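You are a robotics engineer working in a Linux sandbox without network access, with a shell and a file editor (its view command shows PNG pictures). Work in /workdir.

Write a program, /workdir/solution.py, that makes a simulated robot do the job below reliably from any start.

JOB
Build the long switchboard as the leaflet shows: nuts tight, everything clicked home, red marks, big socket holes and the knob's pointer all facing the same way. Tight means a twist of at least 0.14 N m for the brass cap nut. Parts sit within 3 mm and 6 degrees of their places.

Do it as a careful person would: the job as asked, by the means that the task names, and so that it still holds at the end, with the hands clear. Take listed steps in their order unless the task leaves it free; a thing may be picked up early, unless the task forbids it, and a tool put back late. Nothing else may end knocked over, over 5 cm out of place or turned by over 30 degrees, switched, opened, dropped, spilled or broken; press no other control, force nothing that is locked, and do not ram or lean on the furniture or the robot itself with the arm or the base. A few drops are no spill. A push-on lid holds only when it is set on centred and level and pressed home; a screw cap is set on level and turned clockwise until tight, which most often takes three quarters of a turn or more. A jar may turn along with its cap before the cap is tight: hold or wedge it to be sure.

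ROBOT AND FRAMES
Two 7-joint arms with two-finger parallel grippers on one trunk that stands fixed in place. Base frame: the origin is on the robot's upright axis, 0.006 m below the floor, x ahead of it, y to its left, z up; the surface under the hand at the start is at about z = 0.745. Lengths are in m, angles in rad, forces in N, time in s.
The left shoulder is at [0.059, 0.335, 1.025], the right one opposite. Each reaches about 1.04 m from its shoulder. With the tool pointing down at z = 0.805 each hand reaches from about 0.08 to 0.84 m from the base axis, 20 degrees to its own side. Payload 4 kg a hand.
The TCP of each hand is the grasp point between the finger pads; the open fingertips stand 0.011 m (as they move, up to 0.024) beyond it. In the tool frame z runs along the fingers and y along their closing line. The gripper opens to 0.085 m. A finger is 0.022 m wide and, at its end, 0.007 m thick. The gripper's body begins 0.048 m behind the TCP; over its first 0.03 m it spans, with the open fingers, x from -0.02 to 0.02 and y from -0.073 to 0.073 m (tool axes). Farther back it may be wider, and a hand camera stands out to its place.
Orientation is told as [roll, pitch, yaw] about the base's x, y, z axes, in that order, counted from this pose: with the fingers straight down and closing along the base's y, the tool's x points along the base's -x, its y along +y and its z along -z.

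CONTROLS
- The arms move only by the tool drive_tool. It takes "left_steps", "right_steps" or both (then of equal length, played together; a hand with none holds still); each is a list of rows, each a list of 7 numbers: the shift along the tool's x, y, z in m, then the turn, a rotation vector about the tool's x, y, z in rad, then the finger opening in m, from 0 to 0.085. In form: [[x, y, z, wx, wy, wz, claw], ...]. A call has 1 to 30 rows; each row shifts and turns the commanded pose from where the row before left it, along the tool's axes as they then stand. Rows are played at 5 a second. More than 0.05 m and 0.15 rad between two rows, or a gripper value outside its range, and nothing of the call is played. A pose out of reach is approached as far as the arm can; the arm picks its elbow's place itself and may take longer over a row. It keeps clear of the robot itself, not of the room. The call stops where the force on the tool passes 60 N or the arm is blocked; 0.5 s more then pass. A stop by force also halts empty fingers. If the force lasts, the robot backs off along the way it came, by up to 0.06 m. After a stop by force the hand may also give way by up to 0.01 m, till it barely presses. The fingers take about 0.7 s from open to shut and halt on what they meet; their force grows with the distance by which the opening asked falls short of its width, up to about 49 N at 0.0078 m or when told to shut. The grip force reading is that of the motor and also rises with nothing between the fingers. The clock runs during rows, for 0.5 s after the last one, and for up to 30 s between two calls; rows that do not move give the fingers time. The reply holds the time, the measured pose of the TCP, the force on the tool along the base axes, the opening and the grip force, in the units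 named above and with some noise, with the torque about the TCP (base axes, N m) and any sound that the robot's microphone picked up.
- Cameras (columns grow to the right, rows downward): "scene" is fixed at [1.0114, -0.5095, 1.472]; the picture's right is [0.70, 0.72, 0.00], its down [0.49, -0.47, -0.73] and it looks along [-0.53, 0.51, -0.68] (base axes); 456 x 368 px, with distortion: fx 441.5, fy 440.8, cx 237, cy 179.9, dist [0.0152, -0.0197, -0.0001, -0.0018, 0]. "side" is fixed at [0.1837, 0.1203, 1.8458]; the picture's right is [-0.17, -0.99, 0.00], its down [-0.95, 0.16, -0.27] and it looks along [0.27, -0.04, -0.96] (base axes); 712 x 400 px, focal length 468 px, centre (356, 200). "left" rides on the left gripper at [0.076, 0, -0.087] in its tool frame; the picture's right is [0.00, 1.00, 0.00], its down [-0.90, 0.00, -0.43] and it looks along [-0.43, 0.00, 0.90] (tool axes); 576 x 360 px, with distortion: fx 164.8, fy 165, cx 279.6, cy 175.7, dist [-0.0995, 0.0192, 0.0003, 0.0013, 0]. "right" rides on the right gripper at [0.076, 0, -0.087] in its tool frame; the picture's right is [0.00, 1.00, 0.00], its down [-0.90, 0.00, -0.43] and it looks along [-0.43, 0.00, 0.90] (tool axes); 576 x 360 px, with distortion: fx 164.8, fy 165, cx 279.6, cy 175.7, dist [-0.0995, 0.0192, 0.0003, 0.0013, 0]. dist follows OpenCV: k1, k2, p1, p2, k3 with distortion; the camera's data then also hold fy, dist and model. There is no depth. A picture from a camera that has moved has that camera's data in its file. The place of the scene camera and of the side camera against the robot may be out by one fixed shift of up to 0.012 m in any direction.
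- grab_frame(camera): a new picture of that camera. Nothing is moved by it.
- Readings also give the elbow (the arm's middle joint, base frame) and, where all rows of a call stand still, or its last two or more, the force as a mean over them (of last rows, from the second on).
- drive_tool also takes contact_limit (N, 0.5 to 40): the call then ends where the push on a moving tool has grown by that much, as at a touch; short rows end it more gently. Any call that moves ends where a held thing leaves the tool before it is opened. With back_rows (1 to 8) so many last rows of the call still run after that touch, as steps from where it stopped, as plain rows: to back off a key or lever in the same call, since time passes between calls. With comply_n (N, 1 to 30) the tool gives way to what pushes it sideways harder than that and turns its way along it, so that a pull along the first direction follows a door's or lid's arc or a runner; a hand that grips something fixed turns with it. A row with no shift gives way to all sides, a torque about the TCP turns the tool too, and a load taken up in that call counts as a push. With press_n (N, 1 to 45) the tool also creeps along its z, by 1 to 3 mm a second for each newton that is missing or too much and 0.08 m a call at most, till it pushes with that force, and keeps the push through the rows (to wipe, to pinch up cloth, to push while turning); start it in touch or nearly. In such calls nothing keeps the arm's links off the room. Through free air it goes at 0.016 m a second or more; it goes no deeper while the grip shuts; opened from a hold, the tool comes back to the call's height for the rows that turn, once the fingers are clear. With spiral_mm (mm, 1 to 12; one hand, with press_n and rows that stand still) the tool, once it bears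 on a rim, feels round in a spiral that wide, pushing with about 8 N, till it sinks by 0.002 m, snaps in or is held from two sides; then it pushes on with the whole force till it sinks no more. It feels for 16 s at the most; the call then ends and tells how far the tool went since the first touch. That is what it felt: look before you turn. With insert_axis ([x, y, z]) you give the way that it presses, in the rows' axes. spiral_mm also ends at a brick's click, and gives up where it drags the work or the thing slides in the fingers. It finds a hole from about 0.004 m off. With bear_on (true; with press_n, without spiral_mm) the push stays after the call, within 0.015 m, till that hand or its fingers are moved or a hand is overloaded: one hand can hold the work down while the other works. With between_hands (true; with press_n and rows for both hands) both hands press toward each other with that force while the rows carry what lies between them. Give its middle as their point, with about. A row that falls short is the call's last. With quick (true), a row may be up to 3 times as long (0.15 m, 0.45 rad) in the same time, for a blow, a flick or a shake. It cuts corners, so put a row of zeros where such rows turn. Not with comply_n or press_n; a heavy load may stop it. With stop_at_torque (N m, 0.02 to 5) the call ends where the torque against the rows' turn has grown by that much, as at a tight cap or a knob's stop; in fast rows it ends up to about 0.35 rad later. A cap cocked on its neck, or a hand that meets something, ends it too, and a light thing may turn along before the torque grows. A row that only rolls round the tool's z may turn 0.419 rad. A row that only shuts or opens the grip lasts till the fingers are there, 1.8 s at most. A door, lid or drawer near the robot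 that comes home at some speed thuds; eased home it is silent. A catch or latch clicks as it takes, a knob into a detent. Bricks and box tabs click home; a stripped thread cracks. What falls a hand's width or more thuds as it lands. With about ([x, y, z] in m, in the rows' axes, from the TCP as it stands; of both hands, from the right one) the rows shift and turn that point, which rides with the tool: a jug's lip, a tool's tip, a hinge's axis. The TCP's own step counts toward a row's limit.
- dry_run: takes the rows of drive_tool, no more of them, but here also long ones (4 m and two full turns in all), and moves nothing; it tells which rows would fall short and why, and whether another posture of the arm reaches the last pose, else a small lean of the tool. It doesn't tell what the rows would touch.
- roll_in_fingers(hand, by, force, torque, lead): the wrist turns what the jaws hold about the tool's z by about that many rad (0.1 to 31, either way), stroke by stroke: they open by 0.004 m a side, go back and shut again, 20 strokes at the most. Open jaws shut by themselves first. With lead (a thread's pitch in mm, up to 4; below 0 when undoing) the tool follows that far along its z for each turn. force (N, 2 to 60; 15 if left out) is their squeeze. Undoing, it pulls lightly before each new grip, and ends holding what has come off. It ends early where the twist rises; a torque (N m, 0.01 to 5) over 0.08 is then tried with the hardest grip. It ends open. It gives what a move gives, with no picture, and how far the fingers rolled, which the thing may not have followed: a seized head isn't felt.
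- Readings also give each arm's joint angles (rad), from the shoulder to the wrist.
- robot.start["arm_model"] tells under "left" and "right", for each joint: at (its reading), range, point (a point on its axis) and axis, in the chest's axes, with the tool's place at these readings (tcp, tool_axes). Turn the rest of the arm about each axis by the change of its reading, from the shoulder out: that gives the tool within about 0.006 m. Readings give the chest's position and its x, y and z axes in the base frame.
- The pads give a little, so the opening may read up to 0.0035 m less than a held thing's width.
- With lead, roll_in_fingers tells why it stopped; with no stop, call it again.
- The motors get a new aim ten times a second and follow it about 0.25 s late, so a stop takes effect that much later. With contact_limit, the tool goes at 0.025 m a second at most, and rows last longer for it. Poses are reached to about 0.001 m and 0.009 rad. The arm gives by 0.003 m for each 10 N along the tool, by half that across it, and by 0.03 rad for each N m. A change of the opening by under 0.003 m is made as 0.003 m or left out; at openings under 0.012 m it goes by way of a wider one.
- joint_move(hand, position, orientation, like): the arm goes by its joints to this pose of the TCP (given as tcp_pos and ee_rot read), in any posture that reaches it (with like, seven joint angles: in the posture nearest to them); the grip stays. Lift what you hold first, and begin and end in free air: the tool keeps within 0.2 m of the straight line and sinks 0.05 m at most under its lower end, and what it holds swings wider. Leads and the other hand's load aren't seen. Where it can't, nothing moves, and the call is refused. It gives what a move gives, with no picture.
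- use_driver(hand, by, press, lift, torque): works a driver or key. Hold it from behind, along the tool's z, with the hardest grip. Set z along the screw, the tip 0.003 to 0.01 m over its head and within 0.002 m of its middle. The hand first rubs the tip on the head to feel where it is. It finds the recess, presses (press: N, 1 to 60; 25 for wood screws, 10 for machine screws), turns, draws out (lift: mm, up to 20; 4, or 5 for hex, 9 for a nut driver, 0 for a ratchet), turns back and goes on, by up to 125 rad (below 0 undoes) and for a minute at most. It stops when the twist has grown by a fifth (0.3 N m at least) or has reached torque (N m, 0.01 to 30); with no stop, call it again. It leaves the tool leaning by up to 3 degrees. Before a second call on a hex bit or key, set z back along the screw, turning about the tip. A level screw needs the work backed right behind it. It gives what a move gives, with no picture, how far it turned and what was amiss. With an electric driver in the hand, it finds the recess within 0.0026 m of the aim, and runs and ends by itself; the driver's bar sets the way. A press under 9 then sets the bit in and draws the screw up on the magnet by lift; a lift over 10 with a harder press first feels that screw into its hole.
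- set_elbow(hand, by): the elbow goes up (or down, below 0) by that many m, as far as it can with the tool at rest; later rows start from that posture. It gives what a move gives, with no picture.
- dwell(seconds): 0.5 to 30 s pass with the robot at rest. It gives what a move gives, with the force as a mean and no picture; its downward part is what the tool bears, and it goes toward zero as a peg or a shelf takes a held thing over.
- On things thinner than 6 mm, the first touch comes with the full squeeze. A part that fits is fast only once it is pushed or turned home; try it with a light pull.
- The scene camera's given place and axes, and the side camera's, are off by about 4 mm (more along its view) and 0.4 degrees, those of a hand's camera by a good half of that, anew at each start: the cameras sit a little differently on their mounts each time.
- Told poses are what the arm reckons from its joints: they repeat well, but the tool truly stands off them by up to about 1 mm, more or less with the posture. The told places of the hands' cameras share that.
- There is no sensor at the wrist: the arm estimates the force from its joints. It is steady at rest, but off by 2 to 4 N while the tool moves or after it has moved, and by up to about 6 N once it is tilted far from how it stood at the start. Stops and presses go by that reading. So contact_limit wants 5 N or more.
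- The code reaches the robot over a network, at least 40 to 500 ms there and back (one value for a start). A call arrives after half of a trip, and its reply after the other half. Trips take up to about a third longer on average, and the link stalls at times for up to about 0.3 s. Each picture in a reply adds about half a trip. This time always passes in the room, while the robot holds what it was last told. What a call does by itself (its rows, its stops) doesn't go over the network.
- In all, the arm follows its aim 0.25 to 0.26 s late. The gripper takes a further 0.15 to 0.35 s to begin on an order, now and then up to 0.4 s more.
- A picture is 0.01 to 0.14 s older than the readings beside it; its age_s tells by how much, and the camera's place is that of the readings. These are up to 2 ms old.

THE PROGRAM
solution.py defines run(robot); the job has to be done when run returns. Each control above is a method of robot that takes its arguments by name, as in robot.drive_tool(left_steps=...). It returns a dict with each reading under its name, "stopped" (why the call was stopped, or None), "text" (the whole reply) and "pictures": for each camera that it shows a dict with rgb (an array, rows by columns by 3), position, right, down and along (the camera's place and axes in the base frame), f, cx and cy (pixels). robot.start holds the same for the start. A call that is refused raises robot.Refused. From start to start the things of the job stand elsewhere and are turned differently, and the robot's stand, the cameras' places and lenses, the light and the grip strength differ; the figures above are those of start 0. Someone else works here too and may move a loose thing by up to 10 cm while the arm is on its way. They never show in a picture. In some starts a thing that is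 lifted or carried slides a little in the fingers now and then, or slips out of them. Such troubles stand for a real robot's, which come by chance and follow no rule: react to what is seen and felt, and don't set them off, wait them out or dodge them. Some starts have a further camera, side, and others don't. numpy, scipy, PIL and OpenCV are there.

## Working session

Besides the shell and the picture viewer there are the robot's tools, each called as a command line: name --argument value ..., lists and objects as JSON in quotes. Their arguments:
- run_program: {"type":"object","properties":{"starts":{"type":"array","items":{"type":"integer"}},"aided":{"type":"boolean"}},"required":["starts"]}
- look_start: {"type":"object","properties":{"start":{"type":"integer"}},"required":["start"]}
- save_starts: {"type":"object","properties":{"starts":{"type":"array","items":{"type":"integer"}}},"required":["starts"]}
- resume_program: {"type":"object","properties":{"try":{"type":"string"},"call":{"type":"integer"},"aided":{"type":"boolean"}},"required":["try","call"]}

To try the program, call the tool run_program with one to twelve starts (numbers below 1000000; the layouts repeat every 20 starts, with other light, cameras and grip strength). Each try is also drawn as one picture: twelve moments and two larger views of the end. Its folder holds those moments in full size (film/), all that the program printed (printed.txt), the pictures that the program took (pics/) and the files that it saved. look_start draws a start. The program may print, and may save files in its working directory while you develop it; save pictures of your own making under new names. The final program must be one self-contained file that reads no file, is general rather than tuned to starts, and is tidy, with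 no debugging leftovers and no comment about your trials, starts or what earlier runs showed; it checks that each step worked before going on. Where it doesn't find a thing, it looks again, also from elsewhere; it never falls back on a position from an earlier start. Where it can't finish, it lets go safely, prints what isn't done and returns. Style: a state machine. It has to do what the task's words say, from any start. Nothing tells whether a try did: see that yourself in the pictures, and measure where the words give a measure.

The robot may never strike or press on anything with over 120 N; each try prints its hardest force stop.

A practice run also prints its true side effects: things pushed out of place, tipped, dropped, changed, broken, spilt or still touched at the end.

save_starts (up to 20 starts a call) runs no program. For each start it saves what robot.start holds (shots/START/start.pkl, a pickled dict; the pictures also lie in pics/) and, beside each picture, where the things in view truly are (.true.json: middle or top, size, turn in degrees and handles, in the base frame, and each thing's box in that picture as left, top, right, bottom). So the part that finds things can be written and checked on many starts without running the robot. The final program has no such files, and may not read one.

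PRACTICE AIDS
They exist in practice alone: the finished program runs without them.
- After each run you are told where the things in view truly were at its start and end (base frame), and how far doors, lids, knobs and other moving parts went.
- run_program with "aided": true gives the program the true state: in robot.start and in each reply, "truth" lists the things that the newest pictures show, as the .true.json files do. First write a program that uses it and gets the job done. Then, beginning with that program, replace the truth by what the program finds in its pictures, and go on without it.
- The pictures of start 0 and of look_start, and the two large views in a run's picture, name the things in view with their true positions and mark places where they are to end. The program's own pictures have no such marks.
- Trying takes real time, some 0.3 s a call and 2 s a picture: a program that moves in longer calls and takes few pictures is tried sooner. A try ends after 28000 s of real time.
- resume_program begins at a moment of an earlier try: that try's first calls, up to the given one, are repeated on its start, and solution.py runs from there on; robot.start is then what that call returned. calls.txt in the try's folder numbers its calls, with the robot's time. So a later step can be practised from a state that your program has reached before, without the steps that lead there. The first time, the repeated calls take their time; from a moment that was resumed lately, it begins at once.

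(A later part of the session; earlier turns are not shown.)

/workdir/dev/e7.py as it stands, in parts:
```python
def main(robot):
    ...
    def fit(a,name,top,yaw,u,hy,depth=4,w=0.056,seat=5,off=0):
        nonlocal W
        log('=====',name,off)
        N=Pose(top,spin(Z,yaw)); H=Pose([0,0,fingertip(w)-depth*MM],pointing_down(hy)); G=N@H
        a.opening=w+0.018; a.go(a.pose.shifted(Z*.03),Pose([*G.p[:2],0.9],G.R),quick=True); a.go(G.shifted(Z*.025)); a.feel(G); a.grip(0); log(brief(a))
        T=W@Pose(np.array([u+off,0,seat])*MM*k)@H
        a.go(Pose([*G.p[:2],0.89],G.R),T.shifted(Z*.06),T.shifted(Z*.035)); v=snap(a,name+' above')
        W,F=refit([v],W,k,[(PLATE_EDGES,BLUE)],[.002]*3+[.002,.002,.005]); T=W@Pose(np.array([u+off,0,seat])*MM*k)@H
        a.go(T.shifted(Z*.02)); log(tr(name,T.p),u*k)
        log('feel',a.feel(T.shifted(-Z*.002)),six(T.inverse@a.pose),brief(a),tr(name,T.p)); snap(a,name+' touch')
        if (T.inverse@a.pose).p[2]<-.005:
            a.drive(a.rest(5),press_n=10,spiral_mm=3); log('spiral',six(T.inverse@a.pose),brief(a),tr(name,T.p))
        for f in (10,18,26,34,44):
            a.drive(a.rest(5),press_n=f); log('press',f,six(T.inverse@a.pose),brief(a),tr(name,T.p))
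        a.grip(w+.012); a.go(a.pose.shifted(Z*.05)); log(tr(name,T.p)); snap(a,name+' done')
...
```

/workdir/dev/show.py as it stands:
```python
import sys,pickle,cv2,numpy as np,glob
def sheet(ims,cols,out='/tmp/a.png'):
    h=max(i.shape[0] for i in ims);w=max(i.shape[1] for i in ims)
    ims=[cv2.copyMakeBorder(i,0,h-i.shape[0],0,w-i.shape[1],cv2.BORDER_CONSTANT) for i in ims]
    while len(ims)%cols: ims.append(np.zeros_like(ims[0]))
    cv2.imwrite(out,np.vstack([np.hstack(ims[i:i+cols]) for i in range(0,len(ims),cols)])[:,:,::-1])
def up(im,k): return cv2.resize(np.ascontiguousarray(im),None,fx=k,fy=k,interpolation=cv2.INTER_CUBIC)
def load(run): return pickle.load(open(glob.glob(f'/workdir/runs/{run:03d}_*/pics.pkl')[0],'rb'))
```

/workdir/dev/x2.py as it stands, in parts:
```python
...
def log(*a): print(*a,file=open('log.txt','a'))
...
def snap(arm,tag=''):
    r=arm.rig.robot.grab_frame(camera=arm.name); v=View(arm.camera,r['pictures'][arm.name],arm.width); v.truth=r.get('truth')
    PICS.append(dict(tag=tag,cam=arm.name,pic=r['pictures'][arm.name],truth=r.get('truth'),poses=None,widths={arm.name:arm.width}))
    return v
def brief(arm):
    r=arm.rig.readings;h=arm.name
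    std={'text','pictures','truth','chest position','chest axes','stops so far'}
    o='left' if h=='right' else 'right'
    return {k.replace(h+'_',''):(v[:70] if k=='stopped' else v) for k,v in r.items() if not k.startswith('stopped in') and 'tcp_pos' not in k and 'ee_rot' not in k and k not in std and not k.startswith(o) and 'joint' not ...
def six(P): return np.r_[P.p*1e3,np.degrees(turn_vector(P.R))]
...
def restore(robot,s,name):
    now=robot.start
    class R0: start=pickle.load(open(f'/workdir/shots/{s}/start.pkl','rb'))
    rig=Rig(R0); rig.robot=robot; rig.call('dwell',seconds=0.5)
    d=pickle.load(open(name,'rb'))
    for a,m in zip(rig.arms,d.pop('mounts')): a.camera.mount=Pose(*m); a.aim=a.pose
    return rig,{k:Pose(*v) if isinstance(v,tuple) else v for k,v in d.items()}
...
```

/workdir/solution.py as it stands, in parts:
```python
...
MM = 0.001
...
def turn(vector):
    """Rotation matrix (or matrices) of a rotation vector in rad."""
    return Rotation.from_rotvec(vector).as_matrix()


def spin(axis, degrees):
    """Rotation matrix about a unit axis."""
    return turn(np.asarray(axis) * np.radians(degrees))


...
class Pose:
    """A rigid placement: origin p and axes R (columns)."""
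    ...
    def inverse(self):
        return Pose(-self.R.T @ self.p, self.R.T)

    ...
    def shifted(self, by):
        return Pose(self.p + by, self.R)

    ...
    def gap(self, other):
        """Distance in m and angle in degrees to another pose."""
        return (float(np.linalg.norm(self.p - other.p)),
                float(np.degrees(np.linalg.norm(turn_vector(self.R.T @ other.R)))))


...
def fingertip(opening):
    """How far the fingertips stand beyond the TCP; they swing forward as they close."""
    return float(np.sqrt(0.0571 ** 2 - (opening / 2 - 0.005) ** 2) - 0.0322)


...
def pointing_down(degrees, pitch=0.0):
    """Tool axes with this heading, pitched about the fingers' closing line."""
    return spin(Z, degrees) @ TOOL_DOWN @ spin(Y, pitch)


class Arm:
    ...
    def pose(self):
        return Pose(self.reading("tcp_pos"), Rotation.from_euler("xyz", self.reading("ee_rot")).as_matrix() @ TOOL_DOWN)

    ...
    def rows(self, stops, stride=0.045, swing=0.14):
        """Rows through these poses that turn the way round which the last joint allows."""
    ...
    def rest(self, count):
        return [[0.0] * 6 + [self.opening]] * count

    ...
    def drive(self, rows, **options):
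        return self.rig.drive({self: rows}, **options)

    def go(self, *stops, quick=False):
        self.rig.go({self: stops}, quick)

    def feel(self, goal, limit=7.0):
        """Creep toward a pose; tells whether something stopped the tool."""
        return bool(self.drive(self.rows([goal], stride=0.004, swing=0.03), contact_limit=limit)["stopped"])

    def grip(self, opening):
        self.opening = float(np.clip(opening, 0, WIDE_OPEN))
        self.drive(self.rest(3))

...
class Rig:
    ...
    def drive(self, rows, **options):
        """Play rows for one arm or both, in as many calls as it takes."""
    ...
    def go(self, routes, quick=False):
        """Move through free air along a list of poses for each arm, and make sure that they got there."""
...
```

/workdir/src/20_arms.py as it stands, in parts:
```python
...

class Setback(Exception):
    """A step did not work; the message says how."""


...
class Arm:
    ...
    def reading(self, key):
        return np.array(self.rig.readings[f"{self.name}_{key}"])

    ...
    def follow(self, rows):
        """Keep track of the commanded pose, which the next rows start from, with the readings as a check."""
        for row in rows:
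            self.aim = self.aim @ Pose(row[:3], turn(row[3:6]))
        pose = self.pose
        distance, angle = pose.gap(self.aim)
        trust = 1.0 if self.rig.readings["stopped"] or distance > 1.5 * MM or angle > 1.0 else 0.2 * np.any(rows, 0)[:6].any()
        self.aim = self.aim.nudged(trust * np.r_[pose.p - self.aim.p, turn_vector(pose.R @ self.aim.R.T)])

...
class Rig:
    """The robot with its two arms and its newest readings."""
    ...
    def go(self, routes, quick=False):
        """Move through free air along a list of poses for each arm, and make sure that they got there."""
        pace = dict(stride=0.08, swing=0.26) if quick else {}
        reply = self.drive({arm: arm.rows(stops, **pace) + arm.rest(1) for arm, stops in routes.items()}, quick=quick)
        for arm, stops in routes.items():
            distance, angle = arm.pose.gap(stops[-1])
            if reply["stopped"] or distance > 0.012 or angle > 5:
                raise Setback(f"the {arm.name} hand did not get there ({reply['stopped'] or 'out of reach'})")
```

View /tmp/a.png

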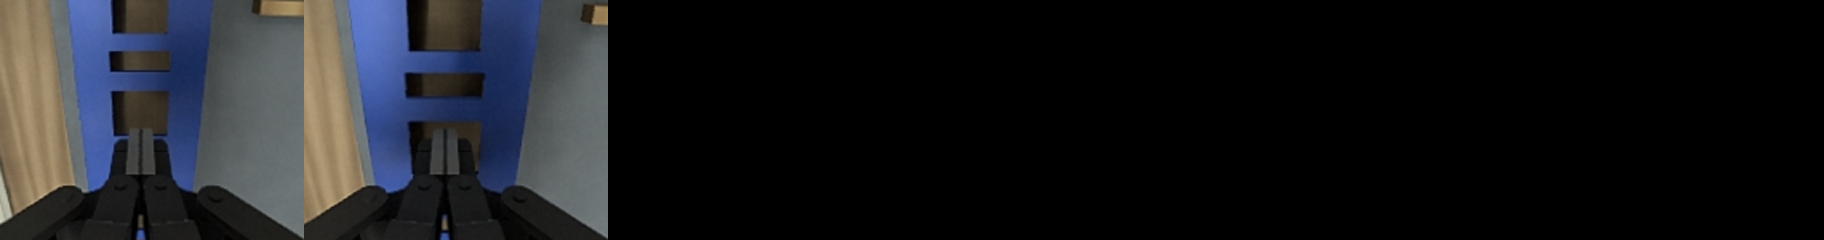

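```bash
cd /workdir && cat > dev/e8.py <<'E'
def main(robot):
    rig,d=restore(robot,2,'/workdir/runs/008_start2/state.pkl'); L,a=rig.arms; k=d['k']; W=d['W']; P=d['P']
    def tr(name,near):
        t=min((t for t in rig.readings['truth'] if name in t['name']),key=lambda t:np.linalg.norm(np.array(t['centre'])-near),default=None)
        return t and (t['centre'],t['yaw'],t['tilt'])
    w=0.056
    N=Pose([0.571,-0.26,0.7777],spin(Z,-85.7))
    a.opening=0.04; a.go(a.pose.shifted(Z*.02)); a.go(N@Pose([0,0,.06],pointing_down(180))); snap(a)
    for o in (0.0,0.04):
        a.grip(o); a.feel(N@Pose([0,0,.01],pointing_down(180))); a.drive(a.rest(4),press_n=6); log('touch',o,a.width,(a.pose.p[2]-fingertip(a.width))); a.go(N@Pose([0,0,.035],pointing_down(180)))
    for depth in (10,8,6,5,4,3):
      for sq in (0.003,0.056):
        G=N@Pose([0,0,fingertip(w)-depth*MM],pointing_down(180))
        a.grip(w+.014); a.feel(G); a.grip(w-sq); b=brief(a); z=a.pose.p[2]-G.p[2]
        a.drive(a.rows([G.shifted(Z*.008)])); snap(a); log(depth,sq,'%.1f'%(z*1e3),b['grip_width'],b['grip_force'],b.get('stopped'),tr('socket',N.p))
        if a.width>0.054: a.feel(G)
E
cat src/*.py dev/x2.py dev/e8.py > solution.py
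```

```text
(no output)
```

resume_program --try "009_start2" --call 99 --aided true

```text
start 2: the program ran to its end; ended at 394 s after 84 calls; force stops 0; side effects: sb socket0 is still touched; picture: runs/011_start2/film.png
truly, at the start (base frame, m): long cover plate middle [0.442, -0.035, 0.77], turned -86.0 degrees; brass cap nut middle [0.669, -0.278, 0.749], turned 149.0 degrees; brass cap nut middle [0.669, -0.341, 0.749], turned -121.0 degrees; clip-in socket middle [0.571, -0.26, 0.767], turned -86.0 degrees; clip-in socket middle [0.629, -0.436, 0.766], turned 166.0 degrees; clip-in switch middle [0.523, 0.366, 0.768], turned -86.0 degrees; clip-in switch middle [0.625, 0.254, 0.754], turned 82.0 degrees; clip-in switch middle [0.531, 0.257, 0.768], turned -86.0 degrees; clip-in switch middle [0.611, 0.32, 0.754], turned 108.0 degrees; clip-in switch middle [0.508, 0.434, 0.754], turned -12.0 degrees; fuse holder middle [0.347, 0.34, 0.765], turned -65.0 degrees; pilot lamp module middle [0.365, 0.268, 0.766], turned 164.0 degrees; fan speed module middle [0.524, -0.417, 0.771], turned -108.0 degrees; fuse carrier middle [0.359, -0.189, 0.749], turned -79.0 degrees; fan speed knob middle [0.483, -0.318, 0.762], turned -9.0 degrees; long varnished back box middle [0.553, -0.026, 0.784], turned -86.0 degrees
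truly, at the end (base frame, m): long cover plate middle [0.554, -0.026, 0.802], turned -86.0 degrees; brass cap nut middle [0.565, -0.192, 0.81], turned -75.0 degrees; brass cap nut middle [0.669, -0.341, 0.749], turned -121.0 degrees; clip-in socket middle [0.572, -0.259, 0.767], turned -86.0 degrees; clip-in socket middle [0.629, -0.436, 0.766], turned 166.0 degrees; clip-in switch middle [0.523, 0.366, 0.768], turned -86.0 degrees; clip-in switch middle [0.625, 0.254, 0.754], turned 82.0 degrees; clip-in switch middle [0.531, 0.257, 0.768], turned -86.0 degrees; clip-in switch middle [0.611, 0.32, 0.754], turned 108.0 degrees; clip-in switch middle [0.508, 0.434, 0.754], turned -12.0 degrees; fuse holder middle [0.348, 0.34, 0.765], turned -65.0 degrees; pilot lamp module middle [0.365, 0.268, 0.766], turned 164.0 degrees; fan speed module middle [0.524, -0.417, 0.771], turned -108.0 degrees; fuse carrier middle [0.359, -0.189, 0.749], turned -79.0 degrees; fan speed knob middle [0.483, -0.318, 0.762], turned -9.0 degrees; long varnished back box middle [0.553, -0.027, 0.784], turned -86.0 degrees
```

```bash
cd /workdir && cat runs/011_start2/log.txt; cd dev; python -c "
from show import *
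P=load(11); sheet([up(p['pic']['rgb'][160:260,200:360],2.4) for p in P[1:]],4)"
```

```text
touch 0.0 0.0 0.77591933544692
touch 0.04 0.0403 0.7762465032899817
10 0.003 -0.3 0.0555 16.7 None ([0.572, -0.259, 0.775], -86.0, 0)
10 0.056 -0.2 0.0555 43.9 None ([0.572, -0.259, 0.775], -86.0, 0)
8 0.003 -0.1 0.0555 16.4 None ([0.572, -0.259, 0.774], -86.0, 0)
8 0.056 0.1 0.0555 43.5 None ([0.572, -0.259, 0.775], -86.0, 0)
6 0.003 -0.5 0.0555 16.9 None ([0.571, -0.259, 0.775], -86.0, 0)
6 0.056 0.1 0.0555 43.5 None ([0.572, -0.259, 0.774], -86.0, 0)
5 0.003 0.5 0.0555 21.1 None ([0.572, -0.26, 0.775], -86.0, 0)
5 0.056 -0.8 0.0555 43.7 None ([0.572, -0.26, 0.775], -86.0, 0)
4 0.003 0.5 0.0555 17.2 None ([0.572, -0.26, 0.774], -86.0, 0)
4 0.056 0.4 0.0555 43.5 None ([0.572, -0.259, 0.774], -86.0, 0)
3 0.003 -0.6 0.0555 17.0 None ([0.572, -0.26, 0.776], -86.0, 0)
3 0.056 -0.1 0.0555 42.7 None ([0.572, -0.259, 0.776], -86.0, 0)
```

View /tmp/a.png

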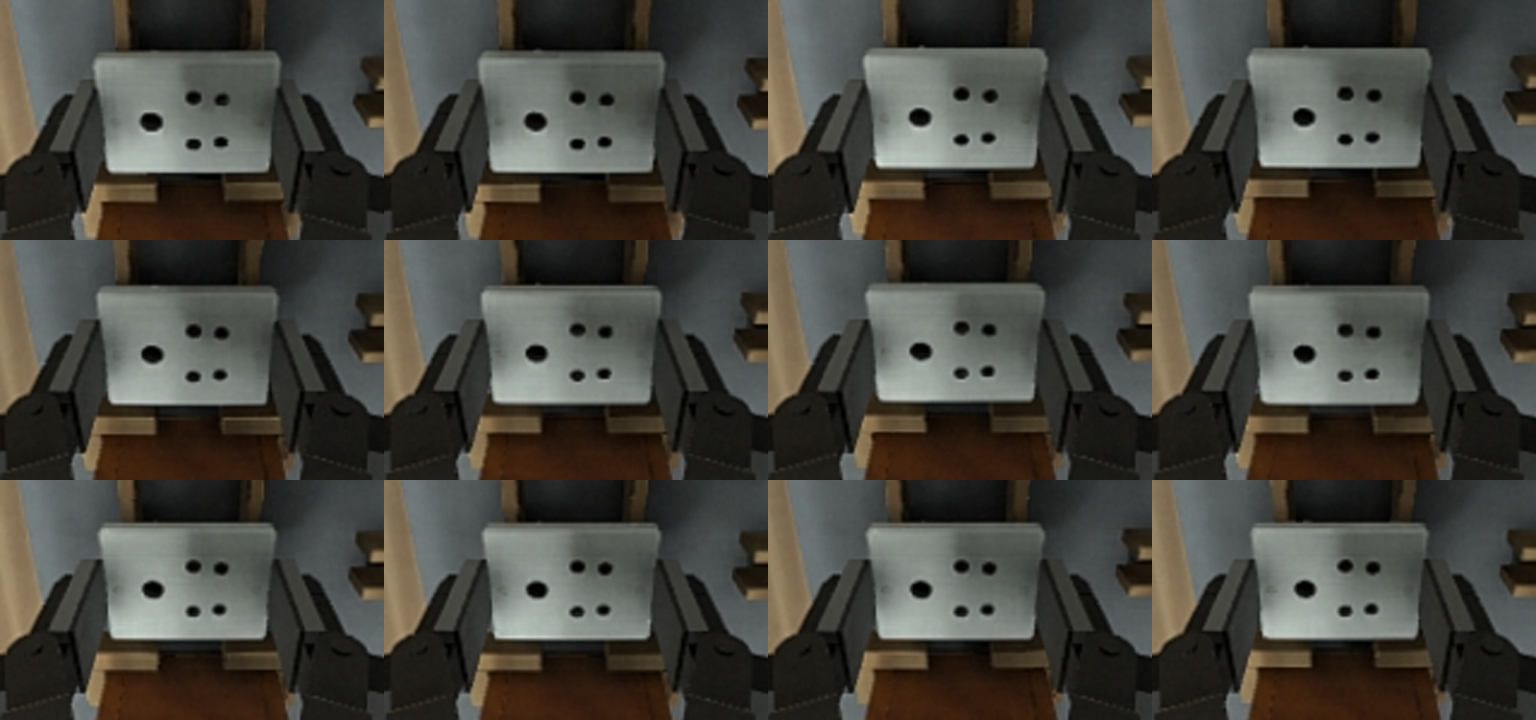

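```bash
cd /workdir
python - <<'E'
p='dev/e7.py'; s=open(p).read()
s=s.replace("N=Pose(top,spin(Z,yaw));","N=Pose(top,spin(Z,yaw)).shifted(-Z*.0015);")
s=s.replace("a.feel(G); a.grip(0); log(brief(a))","log(a.feel(G),six(G.inverse@a.pose)); a.grip(0); log(brief(a)); assert a.width>.01")
s=s.replace("T=W@Pose(np.array([u+off,0,seat])*MM*k)@H","T=W@Pose(np.array([u+off,0,seat-1.5])*MM*k)@H")
open(p,'w').write(s)
E
cat src/*.py dev/x2.py dev/e7.py > solution.py
```

```text
(no output)
```

resume_program --try "009_start2" --call 99 --aided true

```text
start 2: the program ran to its end; ended at 316 s after 17 calls; force stops 0; side effects: none; picture: runs/012_start2/film.png
truly, at the start (base frame, m): long cover plate middle [0.442, -0.035, 0.77], turned -86.0 degrees; brass cap nut middle [0.669, -0.278, 0.749], turned 149.0 degrees; brass cap nut middle [0.669, -0.341, 0.749], turned -121.0 degrees; clip-in socket middle [0.571, -0.26, 0.767], turned -86.0 degrees; clip-in socket middle [0.629, -0.436, 0.766], turned 166.0 degrees; clip-in switch middle [0.523, 0.366, 0.768], turned -86.0 degrees; clip-in switch middle [0.625, 0.254, 0.754], turned 82.0 degrees; clip-in switch middle [0.531, 0.257, 0.768], turned -86.0 degrees; clip-in switch middle [0.611, 0.32, 0.754], turned 108.0 degrees; clip-in switch middle [0.508, 0.434, 0.754], turned -12.0 degrees; fuse holder middle [0.347, 0.34, 0.765], turned -65.0 degrees; pilot lamp module middle [0.365, 0.268, 0.766], turned 164.0 degrees; fan speed module middle [0.524, -0.417, 0.771], turned -108.0 degrees; fuse carrier middle [0.359, -0.189, 0.749], turned -79.0 degrees; fan speed knob middle [0.483, -0.318, 0.762], turned -9.0 degrees; long varnished back box middle [0.553, -0.026, 0.784], turned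 -86.0 degrees
truly, at the end (base frame, m): long cover plate middle [0.554, -0.026, 0.802], turned -86.0 degrees; brass cap nut middle [0.566, -0.191, 0.81], turned -75.0 degrees; brass cap nut middle [0.669, -0.341, 0.749], turned -121.0 degrees; clip-in socket middle [0.559, -0.083, 0.798], turned -86.0 degrees; clip-in socket middle [0.629, -0.436, 0.766], turned 166.0 degrees; clip-in switch middle [0.523, 0.367, 0.768], turned -86.0 degrees; clip-in switch middle [0.625, 0.254, 0.754], turned 82.0 degrees; clip-in switch middle [0.531, 0.257, 0.768], turned -86.0 degrees; clip-in switch middle [0.611, 0.32, 0.754], turned 108.0 degrees; clip-in switch middle [0.508, 0.434, 0.754], turned -12.0 degrees; fuse holder middle [0.348, 0.34, 0.765], turned -65.0 degrees; pilot lamp module middle [0.365, 0.268, 0.766], turned 164.0 degrees; fan speed module middle [0.524, -0.416, 0.771], turned -108.0 degrees; fuse carrier middle [0.359, -0.189, 0.749], turned -79.0 degrees; fan speed knob middle [0.484, -0.318, 0.762], turned -9.0 degrees; long varnished back box middle [0.554, -0.026, 0.784], turned -86.0 degrees
```

```bash
cd /workdir && sed -e "s/'ft_force': \[[^]]*\], //; s/'torque': \[[^]]*\], //; s/array//g; s/  */ /g; s/'grip_force': [0-9.]*//; s/'time_s': //; s/'grip_width'://; s/'mean force': //; s/[(),]//g" runs/012_start2/log.txt; tail -1 runs/012_start2/calls.txt | cut -c1-200; cd dev; python -c "
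from show import *
P=load(12); sheet([up(p['pic']['rgb'][110:260,190:380],1.6) for p in P],6)"
```

```text
===== socket 0
False [ 0.2 0.01 0.06 -0.23 0.11 -0.01]
{297.2 [0.64 0.35 0.07]  0.0555 }
[56.2  1.15 14.61] -86.0 0 57.03513137369712
feel True [ 0.19 -0.29 -1.4 0.14 0.11 -0.09] {'stopped': 'stopped in row 6 right hand: the force on the tool changed by as muc' 303.4  0.0555 } [56.24 1.1  -4.39] -86.0 0
press 10 [ 0.21 -0.49 -1.2 0.14 -0.01 -0.09] {305.4 [-3.87 -0.08 9.07]  0.0555 } [56.31 2.1  -4.39] -86.0 0
press 18 [ 0.12 -0.59 -1.1 0.25 -0.01 -0.21] {307.1 [-6.52 -1.45 16.39]  0.0555 } [56.31 2.1  -4.39] -86.0 0
press 26 [ 0.1 -0.39 -0.3 0.14 -0.01 -0.09] {308.8 [-8.59 -4.81 23.69]  0.0555  'heard': 'snap'} [56.31 2.09 -5.39] -86.0 0
press 34 [ 0.02 -0.6 -0.2 0.2 -0.01 -0.21] {310.5 [-10.97 -6.42 32.34]  0.0555 } [56.31 2.09 -5.39] -86.0 0
press 44 [-0.06 -0.9 0.5 0.2 -0.12 -0.21] {312.2 [-13.82 -7.97 42.15]  0.0555 } [56.31 2.09 -5.39] -86.0 0
Traceback most recent call last:
 File "solution.py" line 571 in run
 try: mainrobot
 ~~~~^^^^^^^
 File "solution.py" line 594 in main
 fitR_'socket'[0.571-0.260.7777]-85.756.25180
 ~~~^^^^^^^^^^^^^^^^^^^^^^^^^^^^^^^^^^^^^^^^^^^^^^^^^^
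 File "solution.py" line 593 in fit
 a.gripw+.012; a.goa.pose.shiftedZ*.05; logtrnameT.p; snapaname+' done'
 ~~~~^^^^^^^^^^^^^^^^^^^^^^^
 File "solution.py" line 417 in go
 self.rig.go{self: stops} quick
 ~~~~~~~~~~~^^^^^^^^^^^^^^^^^^^^^^
 File "solution.py" line 466 in go
 raise Setbackf"the {arm.name} hand did not get there {reply['stopped'] or 'out of reach'}"
<run_path>.Setback: the right hand did not get there out of reach

116 316.1 s drive_tool
```

View /tmp/a.png

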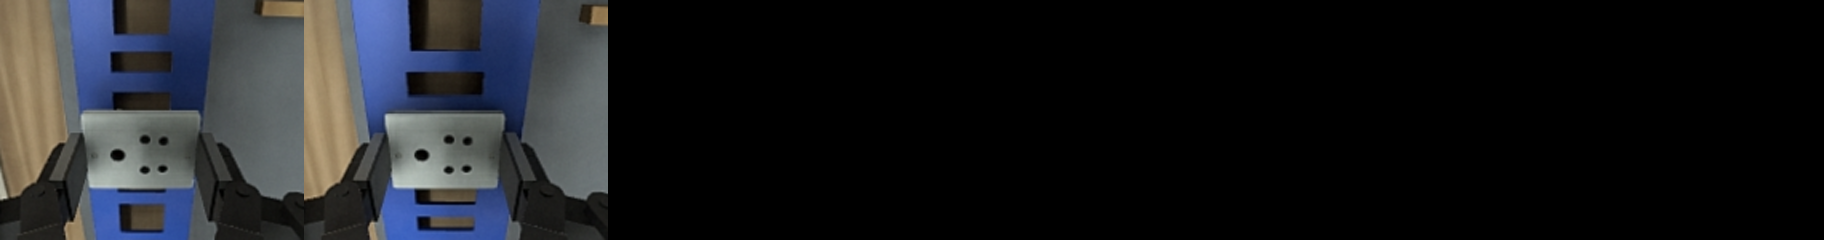

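```bash
cd /workdir && python - <<'E'
p='src/20_arms.py'; s=open(p).read()
i=s.index('        reply = self.drive({arm: arm.rows(stops, **pace)')
s=s[:i]+'''        for _ in range(3):
            rows = {arm: arm.rows(stops, **pace) + arm.rest(1) for arm, stops in routes.items()}
            if self.drive(rows, quick=quick)["stopped"]:
                raise Setback(f"a move was {self.readings['stopped']}")
            gaps = {arm: np.divide(arm.pose.gap(stops[-1]), AIM_TOLERANCE).max() for arm, stops in routes.items()}
            routes = {arm: stops[-1:] for arm, stops in routes.items() if gaps[arm] > 1}
            if not routes:
                return
            if max(gaps.values()) > 15:
                break
        raise Setback("a pose was out of reach")


'''
s=s.replace('''        distance, angle = pose.gap(self.aim)
        trust = 1.0 if self.rig.readings["stopped"] or distance > 1.5 * MM or angle > 1.0 else 0.2 * np.any(rows, 0)[:6].any()
''','''        astray = self.rig.readings["stopped"] or np.greater(pose.gap(self.aim), AIM_TOLERANCE).any()
        trust = 1.0 if astray else 0.3 if np.any(rows, 0)[:6].any() else 0.0
''')
s=s.replace('class Setback','AIM_TOLERANCE = (1.5 * MM, 1.0)\n\n\nclass Setback')
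open(p,'w').write(s)
E
cat src/*.py dev/x2.py dev/e7.py > solution.py
```

```text
(no output)
```

resume_program --try "009_start2" --call 99 --aided true

```text
start 2: the program ran to its end; ended at 316 s after 17 calls; force stops 0; side effects: none; picture: runs/013_start2/film.png
truly, at the start (base frame, m): long cover plate middle [0.442, -0.035, 0.77], turned -86.0 degrees; brass cap nut middle [0.669, -0.278, 0.749], turned 149.0 degrees; brass cap nut middle [0.669, -0.341, 0.749], turned -121.0 degrees; clip-in socket middle [0.571, -0.26, 0.767], turned -86.0 degrees; clip-in socket middle [0.629, -0.436, 0.766], turned 166.0 degrees; clip-in switch middle [0.523, 0.366, 0.768], turned -86.0 degrees; clip-in switch middle [0.625, 0.254, 0.754], turned 82.0 degrees; clip-in switch middle [0.531, 0.257, 0.768], turned -86.0 degrees; clip-in switch middle [0.611, 0.32, 0.754], turned 108.0 degrees; clip-in switch middle [0.508, 0.434, 0.754], turned -12.0 degrees; fuse holder middle [0.347, 0.34, 0.765], turned -65.0 degrees; pilot lamp module middle [0.365, 0.268, 0.766], turned 164.0 degrees; fan speed module middle [0.524, -0.417, 0.771], turned -108.0 degrees; fuse carrier middle [0.359, -0.189, 0.749], turned -79.0 degrees; fan speed knob middle [0.483, -0.318, 0.762], turned -9.0 degrees; long varnished back box middle [0.553, -0.026, 0.784], turned -86.0 degrees
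truly, at the end (base frame, m): long cover plate middle [0.554, -0.026, 0.802], turned -86.0 degrees; brass cap nut middle [0.566, -0.191, 0.81], turned -75.0 degrees; brass cap nut middle [0.669, -0.341, 0.749], turned -121.0 degrees; clip-in socket middle [0.559, -0.083, 0.798], turned -86.0 degrees; clip-in socket middle [0.629, -0.436, 0.766], turned 166.0 degrees; clip-in switch middle [0.523, 0.367, 0.768], turned -86.0 degrees; clip-in switch middle [0.625, 0.254, 0.754], turned 82.0 degrees; clip-in switch middle [0.531, 0.257, 0.768], turned -86.0 degrees; clip-in switch middle [0.611, 0.32, 0.754], turned 108.0 degrees; clip-in switch middle [0.508, 0.434, 0.754], turned -12.0 degrees; fuse holder middle [0.348, 0.34, 0.765], turned -65.0 degrees; pilot lamp module middle [0.365, 0.268, 0.766], turned 164.0 degrees; fan speed module middle [0.524, -0.416, 0.771], turned -108.0 degrees; fuse carrier middle [0.359, -0.189, 0.749], turned -79.0 degrees; fan speed knob middle [0.484, -0.318, 0.762], turned -9.0 degrees; long varnished back box middle [0.554, -0.026, 0.784], turned -86.0 degrees
```

```bash
cd /workdir && cat > dev/lg.sh <<'E'
sed -e "s/'ft_force': \[[^]]*\], //; s/'torque': \[[^]]*\], //; s/array//g; s/  */ /g; s/'grip_force': [0-9.]*//; s/'time_s': //; s/'grip_width'://; s/'mean force': //; s/[(),]//g; s/'stopped': 'stopped in row [0-9]* [a-z]* hand: the force on the tool changed[^']*'/TOUCH/" $1
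E
sh dev/lg.sh runs/013_start2/log.txt | tail -n +11; tail -1 runs/013_start2/calls.txt | cut -c1-200; cd dev; python -c "
from show import *
P=load(13); sheet([up(p['pic']['rgb'][110:260,190:380],1.6) for p in P],6)"
```

```text
Traceback most recent call last:
 File "solution.py" line 580 in run
 try: mainrobot
 ~~~~^^^^^^^
 File "solution.py" line 603 in main
 fitR_'socket'[0.571-0.260.7777]-85.756.25180
 ~~~^^^^^^^^^^^^^^^^^^^^^^^^^^^^^^^^^^^^^^^^^^^^^^^^^^
 File "solution.py" line 602 in fit
 a.gripw+.012; a.goa.pose.shiftedZ*.05; logtrnameT.p; snapaname+' done'
 ~~~~^^^^^^^^^^^^^^^^^^^^^^^
 File "solution.py" line 420 in go
 self.rig.go{self: stops} quick
 ~~~~~~~~~~~^^^^^^^^^^^^^^^^^^^^^^
 File "solution.py" line 475 in go
 raise Setback"a pose was out of reach"
<run_path>.Setback: a pose was out of reach

116 315.9 s drive_tool
```

View /tmp/a.png

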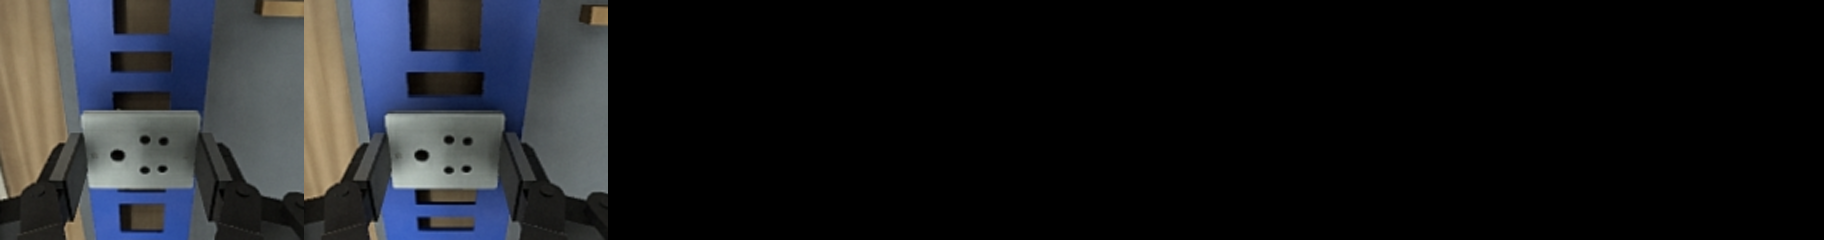

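```bash
cd /workdir && cat >> dev/x2.py <<'E'
_call=Rig.call
def _logged(self,control,**kw):
    r=_call(self,control,**kw)
    with open('calls.log','a') as f:
        for a in self.arms:
            rows=kw.get(a.name+'_steps')
            if rows or kw.get('hand')==a.name:
                aim=a.aim
                for row in rows or []: aim=aim@Pose(row[:3],turn(row[3:6]))
                print(control[:5],a.name[0],len(rows or []),{k:v for k,v in kw.items() if 'steps' not in k and v},a.pose.p*1e3,'err',six(aim.inverse@a.pose).round(1),brief(a),a.reading('joint angles'),file=f)
    return r
Rig.call=_logged
E
sed -i 's/if max(gaps.values()) > 15:/if max(gaps.values()) > 40:/' src/20_arms.py
cat src/*.py dev/x2.py dev/e7.py > solution.py
```

```text
(no output)
```

resume_program --try "009_start2" --call 99 --aided true

```text
start 2: the program ran to its end; ended at 525 s after 151 calls; force stops 0; side effects: none; picture: runs/014_start2/film.png
truly, at the start (base frame, m): long cover plate middle [0.442, -0.035, 0.77], turned -86.0 degrees; brass cap nut middle [0.669, -0.278, 0.749], turned 149.0 degrees; brass cap nut middle [0.669, -0.341, 0.749], turned -121.0 degrees; clip-in socket middle [0.571, -0.26, 0.767], turned -86.0 degrees; clip-in socket middle [0.629, -0.436, 0.766], turned 166.0 degrees; clip-in switch middle [0.523, 0.366, 0.768], turned -86.0 degrees; clip-in switch middle [0.625, 0.254, 0.754], turned 82.0 degrees; clip-in switch middle [0.531, 0.257, 0.768], turned -86.0 degrees; clip-in switch middle [0.611, 0.32, 0.754], turned 108.0 degrees; clip-in switch middle [0.508, 0.434, 0.754], turned -12.0 degrees; fuse holder middle [0.347, 0.34, 0.765], turned -65.0 degrees; pilot lamp module middle [0.365, 0.268, 0.766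], turned 164.0 degrees; fan speed module middle [0.524, -0.417, 0.771], turned -108.0 degrees; fuse carrier middle [0.359, -0.189, 0.749], turned -79.0 degrees; fan speed knob middle [0.483, -0.318, 0.762], turned -9.0 degrees; long varnished back box middle [0.553, -0.026, 0.784], turned -86.0 degrees
truly, at the end (base frame, m): long cover plate middle [0.555, -0.025, 0.802], turned -86.0 degrees; brass cap nut middle [0.566, -0.19, 0.81], turned -91.0 degrees; brass cap nut middle [0.669, -0.341, 0.749], turned -121.0 degrees; clip-in socket middle [0.559, -0.082, 0.798], turned -86.0 degrees; clip-in socket middle [0.63, -0.436, 0.766], turned 166.0 degrees; clip-in switch middle [0.548, 0.067, 0.801], turned -86.0 degrees; clip-in switch middle [0.625, 0.254, 0.754], turned 82.0 degrees; clip-in switch middle [0.549, 0.044, 0.801], turned -85.0 degrees; clip-in switch middle [0.611, 0.32, 0.754], turned 108.0 degrees; clip-in switch middle [0.508, 0.434, 0.754], turned -12.0 degrees; fuse holder middle [0.545, 0.112, 0.799], turned -86.0 degrees; pilot lamp module middle [0.366, 0.268, 0.766], turned 164.0 degrees; fan speed module middle [0.564, -0.151, 0.804], turned -86.0 degrees; fuse carrier middle [0.359, -0.189, 0.749], turned -79.0 degrees; fan speed knob middle [0.564, -0.15, 0.819], turned -98.0 degrees; long varnished back box middle [0.554, -0.025, 0.784], turned -86.0 degrees
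```

```bash
cd /workdir && sed -n 10,15p runs/014_start2/calls.log | sed "s/  */ /g"; sh dev/lg.sh runs/014_start2/log.txt | tail -n +11; tail -1 runs/014_start2/calls.txt | cut -c1-200; cd dev; python -c "
from show import *
P=load(14); sheet([up(p['pic']['rgb'][110:260,190:380],1.6) for p in P],6)"
```

```text
drive r 5 {'press_n': 26} [557.3 -83.6 823.4] err [-0.1 -0.2 1.3 -0. -0.1 -0.1] {'time_s': 308.9, 'ft_force': [-7.9, -2.9, 25.1], 'mean force': [-7.97, -3.0, 23.94], 'torque': [-0.44, 0.47, -0.06], 'grip_width': 0.0555, 'grip_force': 44.1, 'heard': 'snap'} [ 0.59 0.8 0.24 1.42 -0.21 0.94 -1.8 ]
drive r 5 {'press_n': 34} [557.5 -83.5 823.4] err [-0.2 -0.4 1.3 -0. -0.1 -0.1] {'time_s': 310.6, 'ft_force': [-11.0, -4.5, 34.8], 'mean force': [-10.37, -4.16, 32.77], 'torque': [-0.49, 0.58, -0.04], 'grip_width': 0.0555, 'grip_force': 44.2} [ 0.59 0.8 0.24 1.41 -0.21 0.95 -1.8 ]
drive r 5 {'press_n': 44} [557.7 -83.5 822.5] err [-0.2 -0.6 2.2 -0.1 -0.3 -0.2] {'time_s': 312.3, 'ft_force': [-13.5, -6.1, 43.8], 'mean force': [-13.49, -5.96, 41.68], 'torque': [-0.5, 0.84, -0.07], 'grip_width': 0.0555, 'grip_force': 43.5} [ 0.58 0.81 0.23 1.41 -0.21 0.95 -1.79]
drive r 3 {} [557.4 -83.5 822.6] err [-0. 0.3 -0.1 -0.2 -0. 0. ] {'time_s': 314.8, 'ft_force': [-0.4, 1.4, -0.8], 'mean force': [-0.4, 1.0, -0.32], 'torque': [-0.07, 0.22, -0.12], 'grip_width': 0.0688, 'grip_force': 0.0} [ 0.58 0.8 0.23 1.41 -0.21 0.95 -1.79]
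drive r 3 {} [557.4 -83.1 846.1] err [-0.3 -0. 26.5 0.1 0. 0. ] {'time_s': 316.1, 'ft_force': [-0.8, 1.6, -0.3], 'torque': [0.09, -0.07, -0.23], 'grip_width': 0.0688, 'grip_force': 0.0} [ 0.59 0.77 0.24 1.4 -0.2 1. -1.8 ]
drive r 2 {} [557.4 -83.5 872.4] err [ 0. 0. 0.2 -0.1 0. 0. ] {'time_s': 317.2, 'ft_force': [0.2, 1.5, 0.2], 'torque': [-0.24, 0.25, -0.11], 'grip_width': 0.0688, 'grip_force': 0.0} [ 0.59 0.74 0.25 1.36 -0.2 1.07 -1.81]
[56.7  1.85 -4.95] -86.0 0
===== fan speed module 0
False [ 1.26 0.33 0.06 -0.17 0.17 -0.14]
{326.5 [-0.12 1.89 0.88]  0.0559 }
[123.19 1.15 18.31] -85.0 1 125.47728902213366
feel True [ -0.33 0.25 -18.3 0.35 -0. 0.01] {TOUCH 332.1  0.0559 } [123.19 1.14 17.31] -85.0 1
spiral [ 2.02 1.37 -3.51 0.52 -0.05 0.64] {'stopped': 'stopped in row 5 right hand: it sank and bears again or is held fro' 337.1 [-1.2 0.26 5.52]  0.0559  'the right tool went since the first touch': [-0.0011 -0.0023 -0.0146]} [125.13 -0.05 3.31] -86.0 1
press 10 [ 1.96 0.87 -3.31 0.64 -0.11 0.52] {338.8 [-0.05 -0.75 8.29]  0.0559 } [125.21 0.95 3.31] -86.0 1
press 18 [ 1.78 0.55 -3.21 0.64 -0.06 0.41] {340.5 [-2.91 -1.77 16.85]  0.0559 } [125.21 0.95 2.31] -86.0 1
press 26 [ 1.8 0.35 -3.01 0.75 -0.28 0.41] {342.2 [-5.44 -2.83 24.02]  0.0559 } [125.21 0.95 2.31] -86.0 1
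press 34 [ 2.21 0.19 -1.91 0.64 -0.28 0.41] {343.9 [-9.31 -4.21 31.46]  0.0559  'heard': 'snap'} [125.21 0.95 1.31] -86.0 0
press 44 [ 1.94 -0.13 -0.31 0.64 -0.29 0.24] {345.6 [-13.32 -4.89 41.23]  0.0559 } [125.21 0.95 1.31] -86.0 0
[125.29 1.94 1.31] -86.0 0
===== knob 0
False [ 0.16 0.38 0.04 -0.4 0.11 -0.08]
{358.6 [0.42 1.21 -0.68]  0.0262 }
[126.48 1.03 33.37] -86.0 0 125.47728902213366
feel True [-0.22 0.47 -2.76 0.12 0.12 0.04] {TOUCH 365.8  0.0262 } [125.42 0.06 16.37] -86.0 0
press 10 [-0.35 -0.44 -2.36 0.23 0.18 0.04] {367.8 [-4.27 -0.69 9.32]  0.0262 } [125.5  1.05 15.37] -86.0 0
press 18 [-0.35 -0.44 -2.26 0.23 0.18 0.04] {369.6 [-6.7 -1.85 16.87]  0.0262 } [125.5  1.05 15.37] -86.0 0
press 26 [-0.87 -0.27 -1.56 0.4 0.18 0.04] {371.3 [-9.08 -2.65 24.04]  0.0262 } [125.5  1.05 15.37] -86.0 1
press 34 [-1.06 -0.27 3.74 0.4 0.07 0.04] {373.0 [-9.57 -2.42 30.42]  0.0262 } [125.5  1.05 15.37] -87.0 1
press 44 [-1.15 -0.38 3.84 0.35 0.07 0.04] {374.7 [-12.25 -4.13 42.75]  0.0262 } [125.5  1.05 15.37] -87.0 1
[125.5  1.06 16.37] -87.0 0
===== switch 0
False [ 0.31 -0.08 0.06 -0.11 0. -0.21]
{390.0 [1.34 -1.57 -0.09]  0.0559 }
[-69.16 -0.29 15.89] -86.0 0 -68.44215764843653
feel True [ -0.29 -0.32 -12.48 0.04 0.02 0.13] {TOUCH 395.9  0.0559 } [-68.16 -0.38 8.89] -86.0 0
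spiral [ 0.52 -3. 0.11 -1.46 -0.66 -0.91] {'stopped': 'stopped in row 5 left hand: it sank and bears again or is held from' 404.0 [0.08 -1.56 6.55]  0.0559  'the left tool went since the first touch': [-0.0026 0.0001 0.0003]} [-68.32 -2.41 -4.1 ] -85.0 2
press 10 [ 0.2 -2.73 0.41 -1.46 -0.77 -0.8 ] {405.7 [-0.79 -0.39 8.86]  0.0559 } [-68.32 -2.41 -4.1 ] -85.0 2
press 18 [ 0.09 -2.54 0.51 -1.23 -0.77 -0.8 ] {407.4 [-2.11 0.12 16.22]  0.0559 } [-68.24 -1.42 -5.1 ] -85.0 2
press 26 [ 0.16 -2.23 0.81 -1.17 -0.89 -0.8 ] {409.1 [-4.49 1.51 24.8]  0.0559 } [-68.24 -1.42 -5.1 ] -85.0 2
press 34 [ 0.05 -2.04 0.91 -1.05 -1.01 -0.68] {410.8 [-6.78 2.78 32.74]  0.0559 } [-68.24 -1.42 -5.1 ] -85.0 2
press 44 [-0.17 -1.76 1.51 -0.25 -0.67 -0.79] {412.5 [-7.91 3.86 41.84]  0.0559  'heard': 'snap'} [-68.24 -1.42 -6.1 ] -85.0 0
[-68.24 -1.42 -4.1 ] -85.0 0
===== switch 1.5
False [-0.09 -0.11 0.36 0.29 0.11 -0.21]
{425.6 [0.47 -1.2 1.58]  0.0559 }
[-90.84 -0.35 15.03] -86.0 0 -91.2562101979154
feel True [0.27 0. 0.39 0.03 0.13 0.23] {TOUCH 432.5  0.0555 } [-90.89 -0.39 -3.97] -86.0 0
press 10 [ 0.27 0. 0.59 -0.2 0.02 0.17] {434.5 [-1.07 1.03 8.35]  0.0555 } [-90.89 -0.4  -4.97] -86.0 1
press 18 [ 0.39 -0.29 1.09 0.14 0.02 0.17] {436.2 [-2.78 2.81 15.93]  0.0559  'heard': 'snap'} [-90.89 -0.4  -5.97] -86.0 0
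press 26 [ 0.39 -0.19 1.19 0.14 0.02 0.17] {437.9 [-5.12 4.12 24.65]  0.0559 } [-90.89 -0.4  -5.97] -86.0 0
press 34 [0.47 0.01 1.19 0.14 0.02 0.17] {439.6 [-7.63 5.3 32.85]  0.0559 } [-90.89 -0.4  -5.97] -86.0 0
press 44 [ 0.32 0.6 1.49 0.14 -0.04 0.28] {441.4 [-10.61 6.64 42.55]  0.0559 } [-90.81 0.6  -5.98] -86.0 0
[-90.81 0.6  -3.98] -86.0 0
===== holder 0
False [ 0.86 0.29 -0.04 0.23 0.17 -0.08]
{455.3 [1.79 -2.34 -0.08]  0.0555 }
[-136.81 0.01 13.81] -86.0 0 -136.88431529687307
feel True [ 0.72 -0.01 1.1 -0.02 0.27 -0.18] {TOUCH 462.2  0.0555 } [-136.87 -0.04 -6.19] -86.0 0
press 10 [ 0.51 0.07 1.2 0.04 0.04 -0.07] {464.2 [-4.84 -0.94 9.06]  0.0555 } [-136.87 -0.04 -6.19] -86.0 0
press 18 [ 0.51 0.07 1.3 -0.02 -0.07 -0.07] {465.9 [-7.44 -0.4 16.96]  0.0555 } [-136.87 -0.04 -6.19] -86.0 0
press 26 [ 0.51 0.17 1.4 0.04 -0.07 -0.07] {467.6 [-9.87 0.46 24.97]  0.0555 } [-136.87 -0.04 -6.19] -86.0 0
press 34 [ 0.51 0.17 1.5 0.04 -0.07 -0.07] {469.3 [-11.4 1.68 32.83]  0.0555 } [-136.87 -0.04 -6.19] -86.0 0
press 44 [ 0.5 0.27 1.6 0.04 -0.13 -0.07] {471.0 [-14.01 2.98 42.63]  0.0555 } [-136.87 -0.04 -6.19] -86.0 0
[-136.87 -0.04 -6.19] -86.0 0
2.1 -0.16 -75.0 {}
3.9 -0.11 -75.0 {}
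6.2 -0.06 -75.0 {}
7.8 -0.08 -75.0 {}
10.0 0.03 -75.0 {}
11.7 0.16 -75.0 {}
13.3 0.15 -75.0 {}
15.2 0.17 -77.0 {}
17.5 0.17 -78.0 {}
19.5 0.12 -80.0 {}
21.2 0.06 -81.0 {}
23.5 0.23 -83.0 {}
25.4 0.26 -85.0 {}
27.3 0.35 -86.0 {}
29.3 0.22 -88.0 {}
31.2 0.42 -89.0 {}
33.2 0.38 -89.0 {}
35.3 0.32 -89.0 {}
37.5 0.08 -89.0 {}
39.6 0.03 -89.0 {}
45.5 0.19 -90.0 {}
51.8 0.02 -90.0 {}
57.7 0.26 -90.0 {}
64.0 0.02 -90.0 {}
69.9 -0.11 -90.0 {}
75.3 0.25 -90.0 {}
81.6 0.36 -90.0 {}
87.5 0.06 -90.0 {}
93.8 0.13 -91.0 {}
100.1 -0.05 -91.0 {}
{521.5 [1.24 -1.15 -0.97]  0.0293 }
250 525.0 s drive_tool
```

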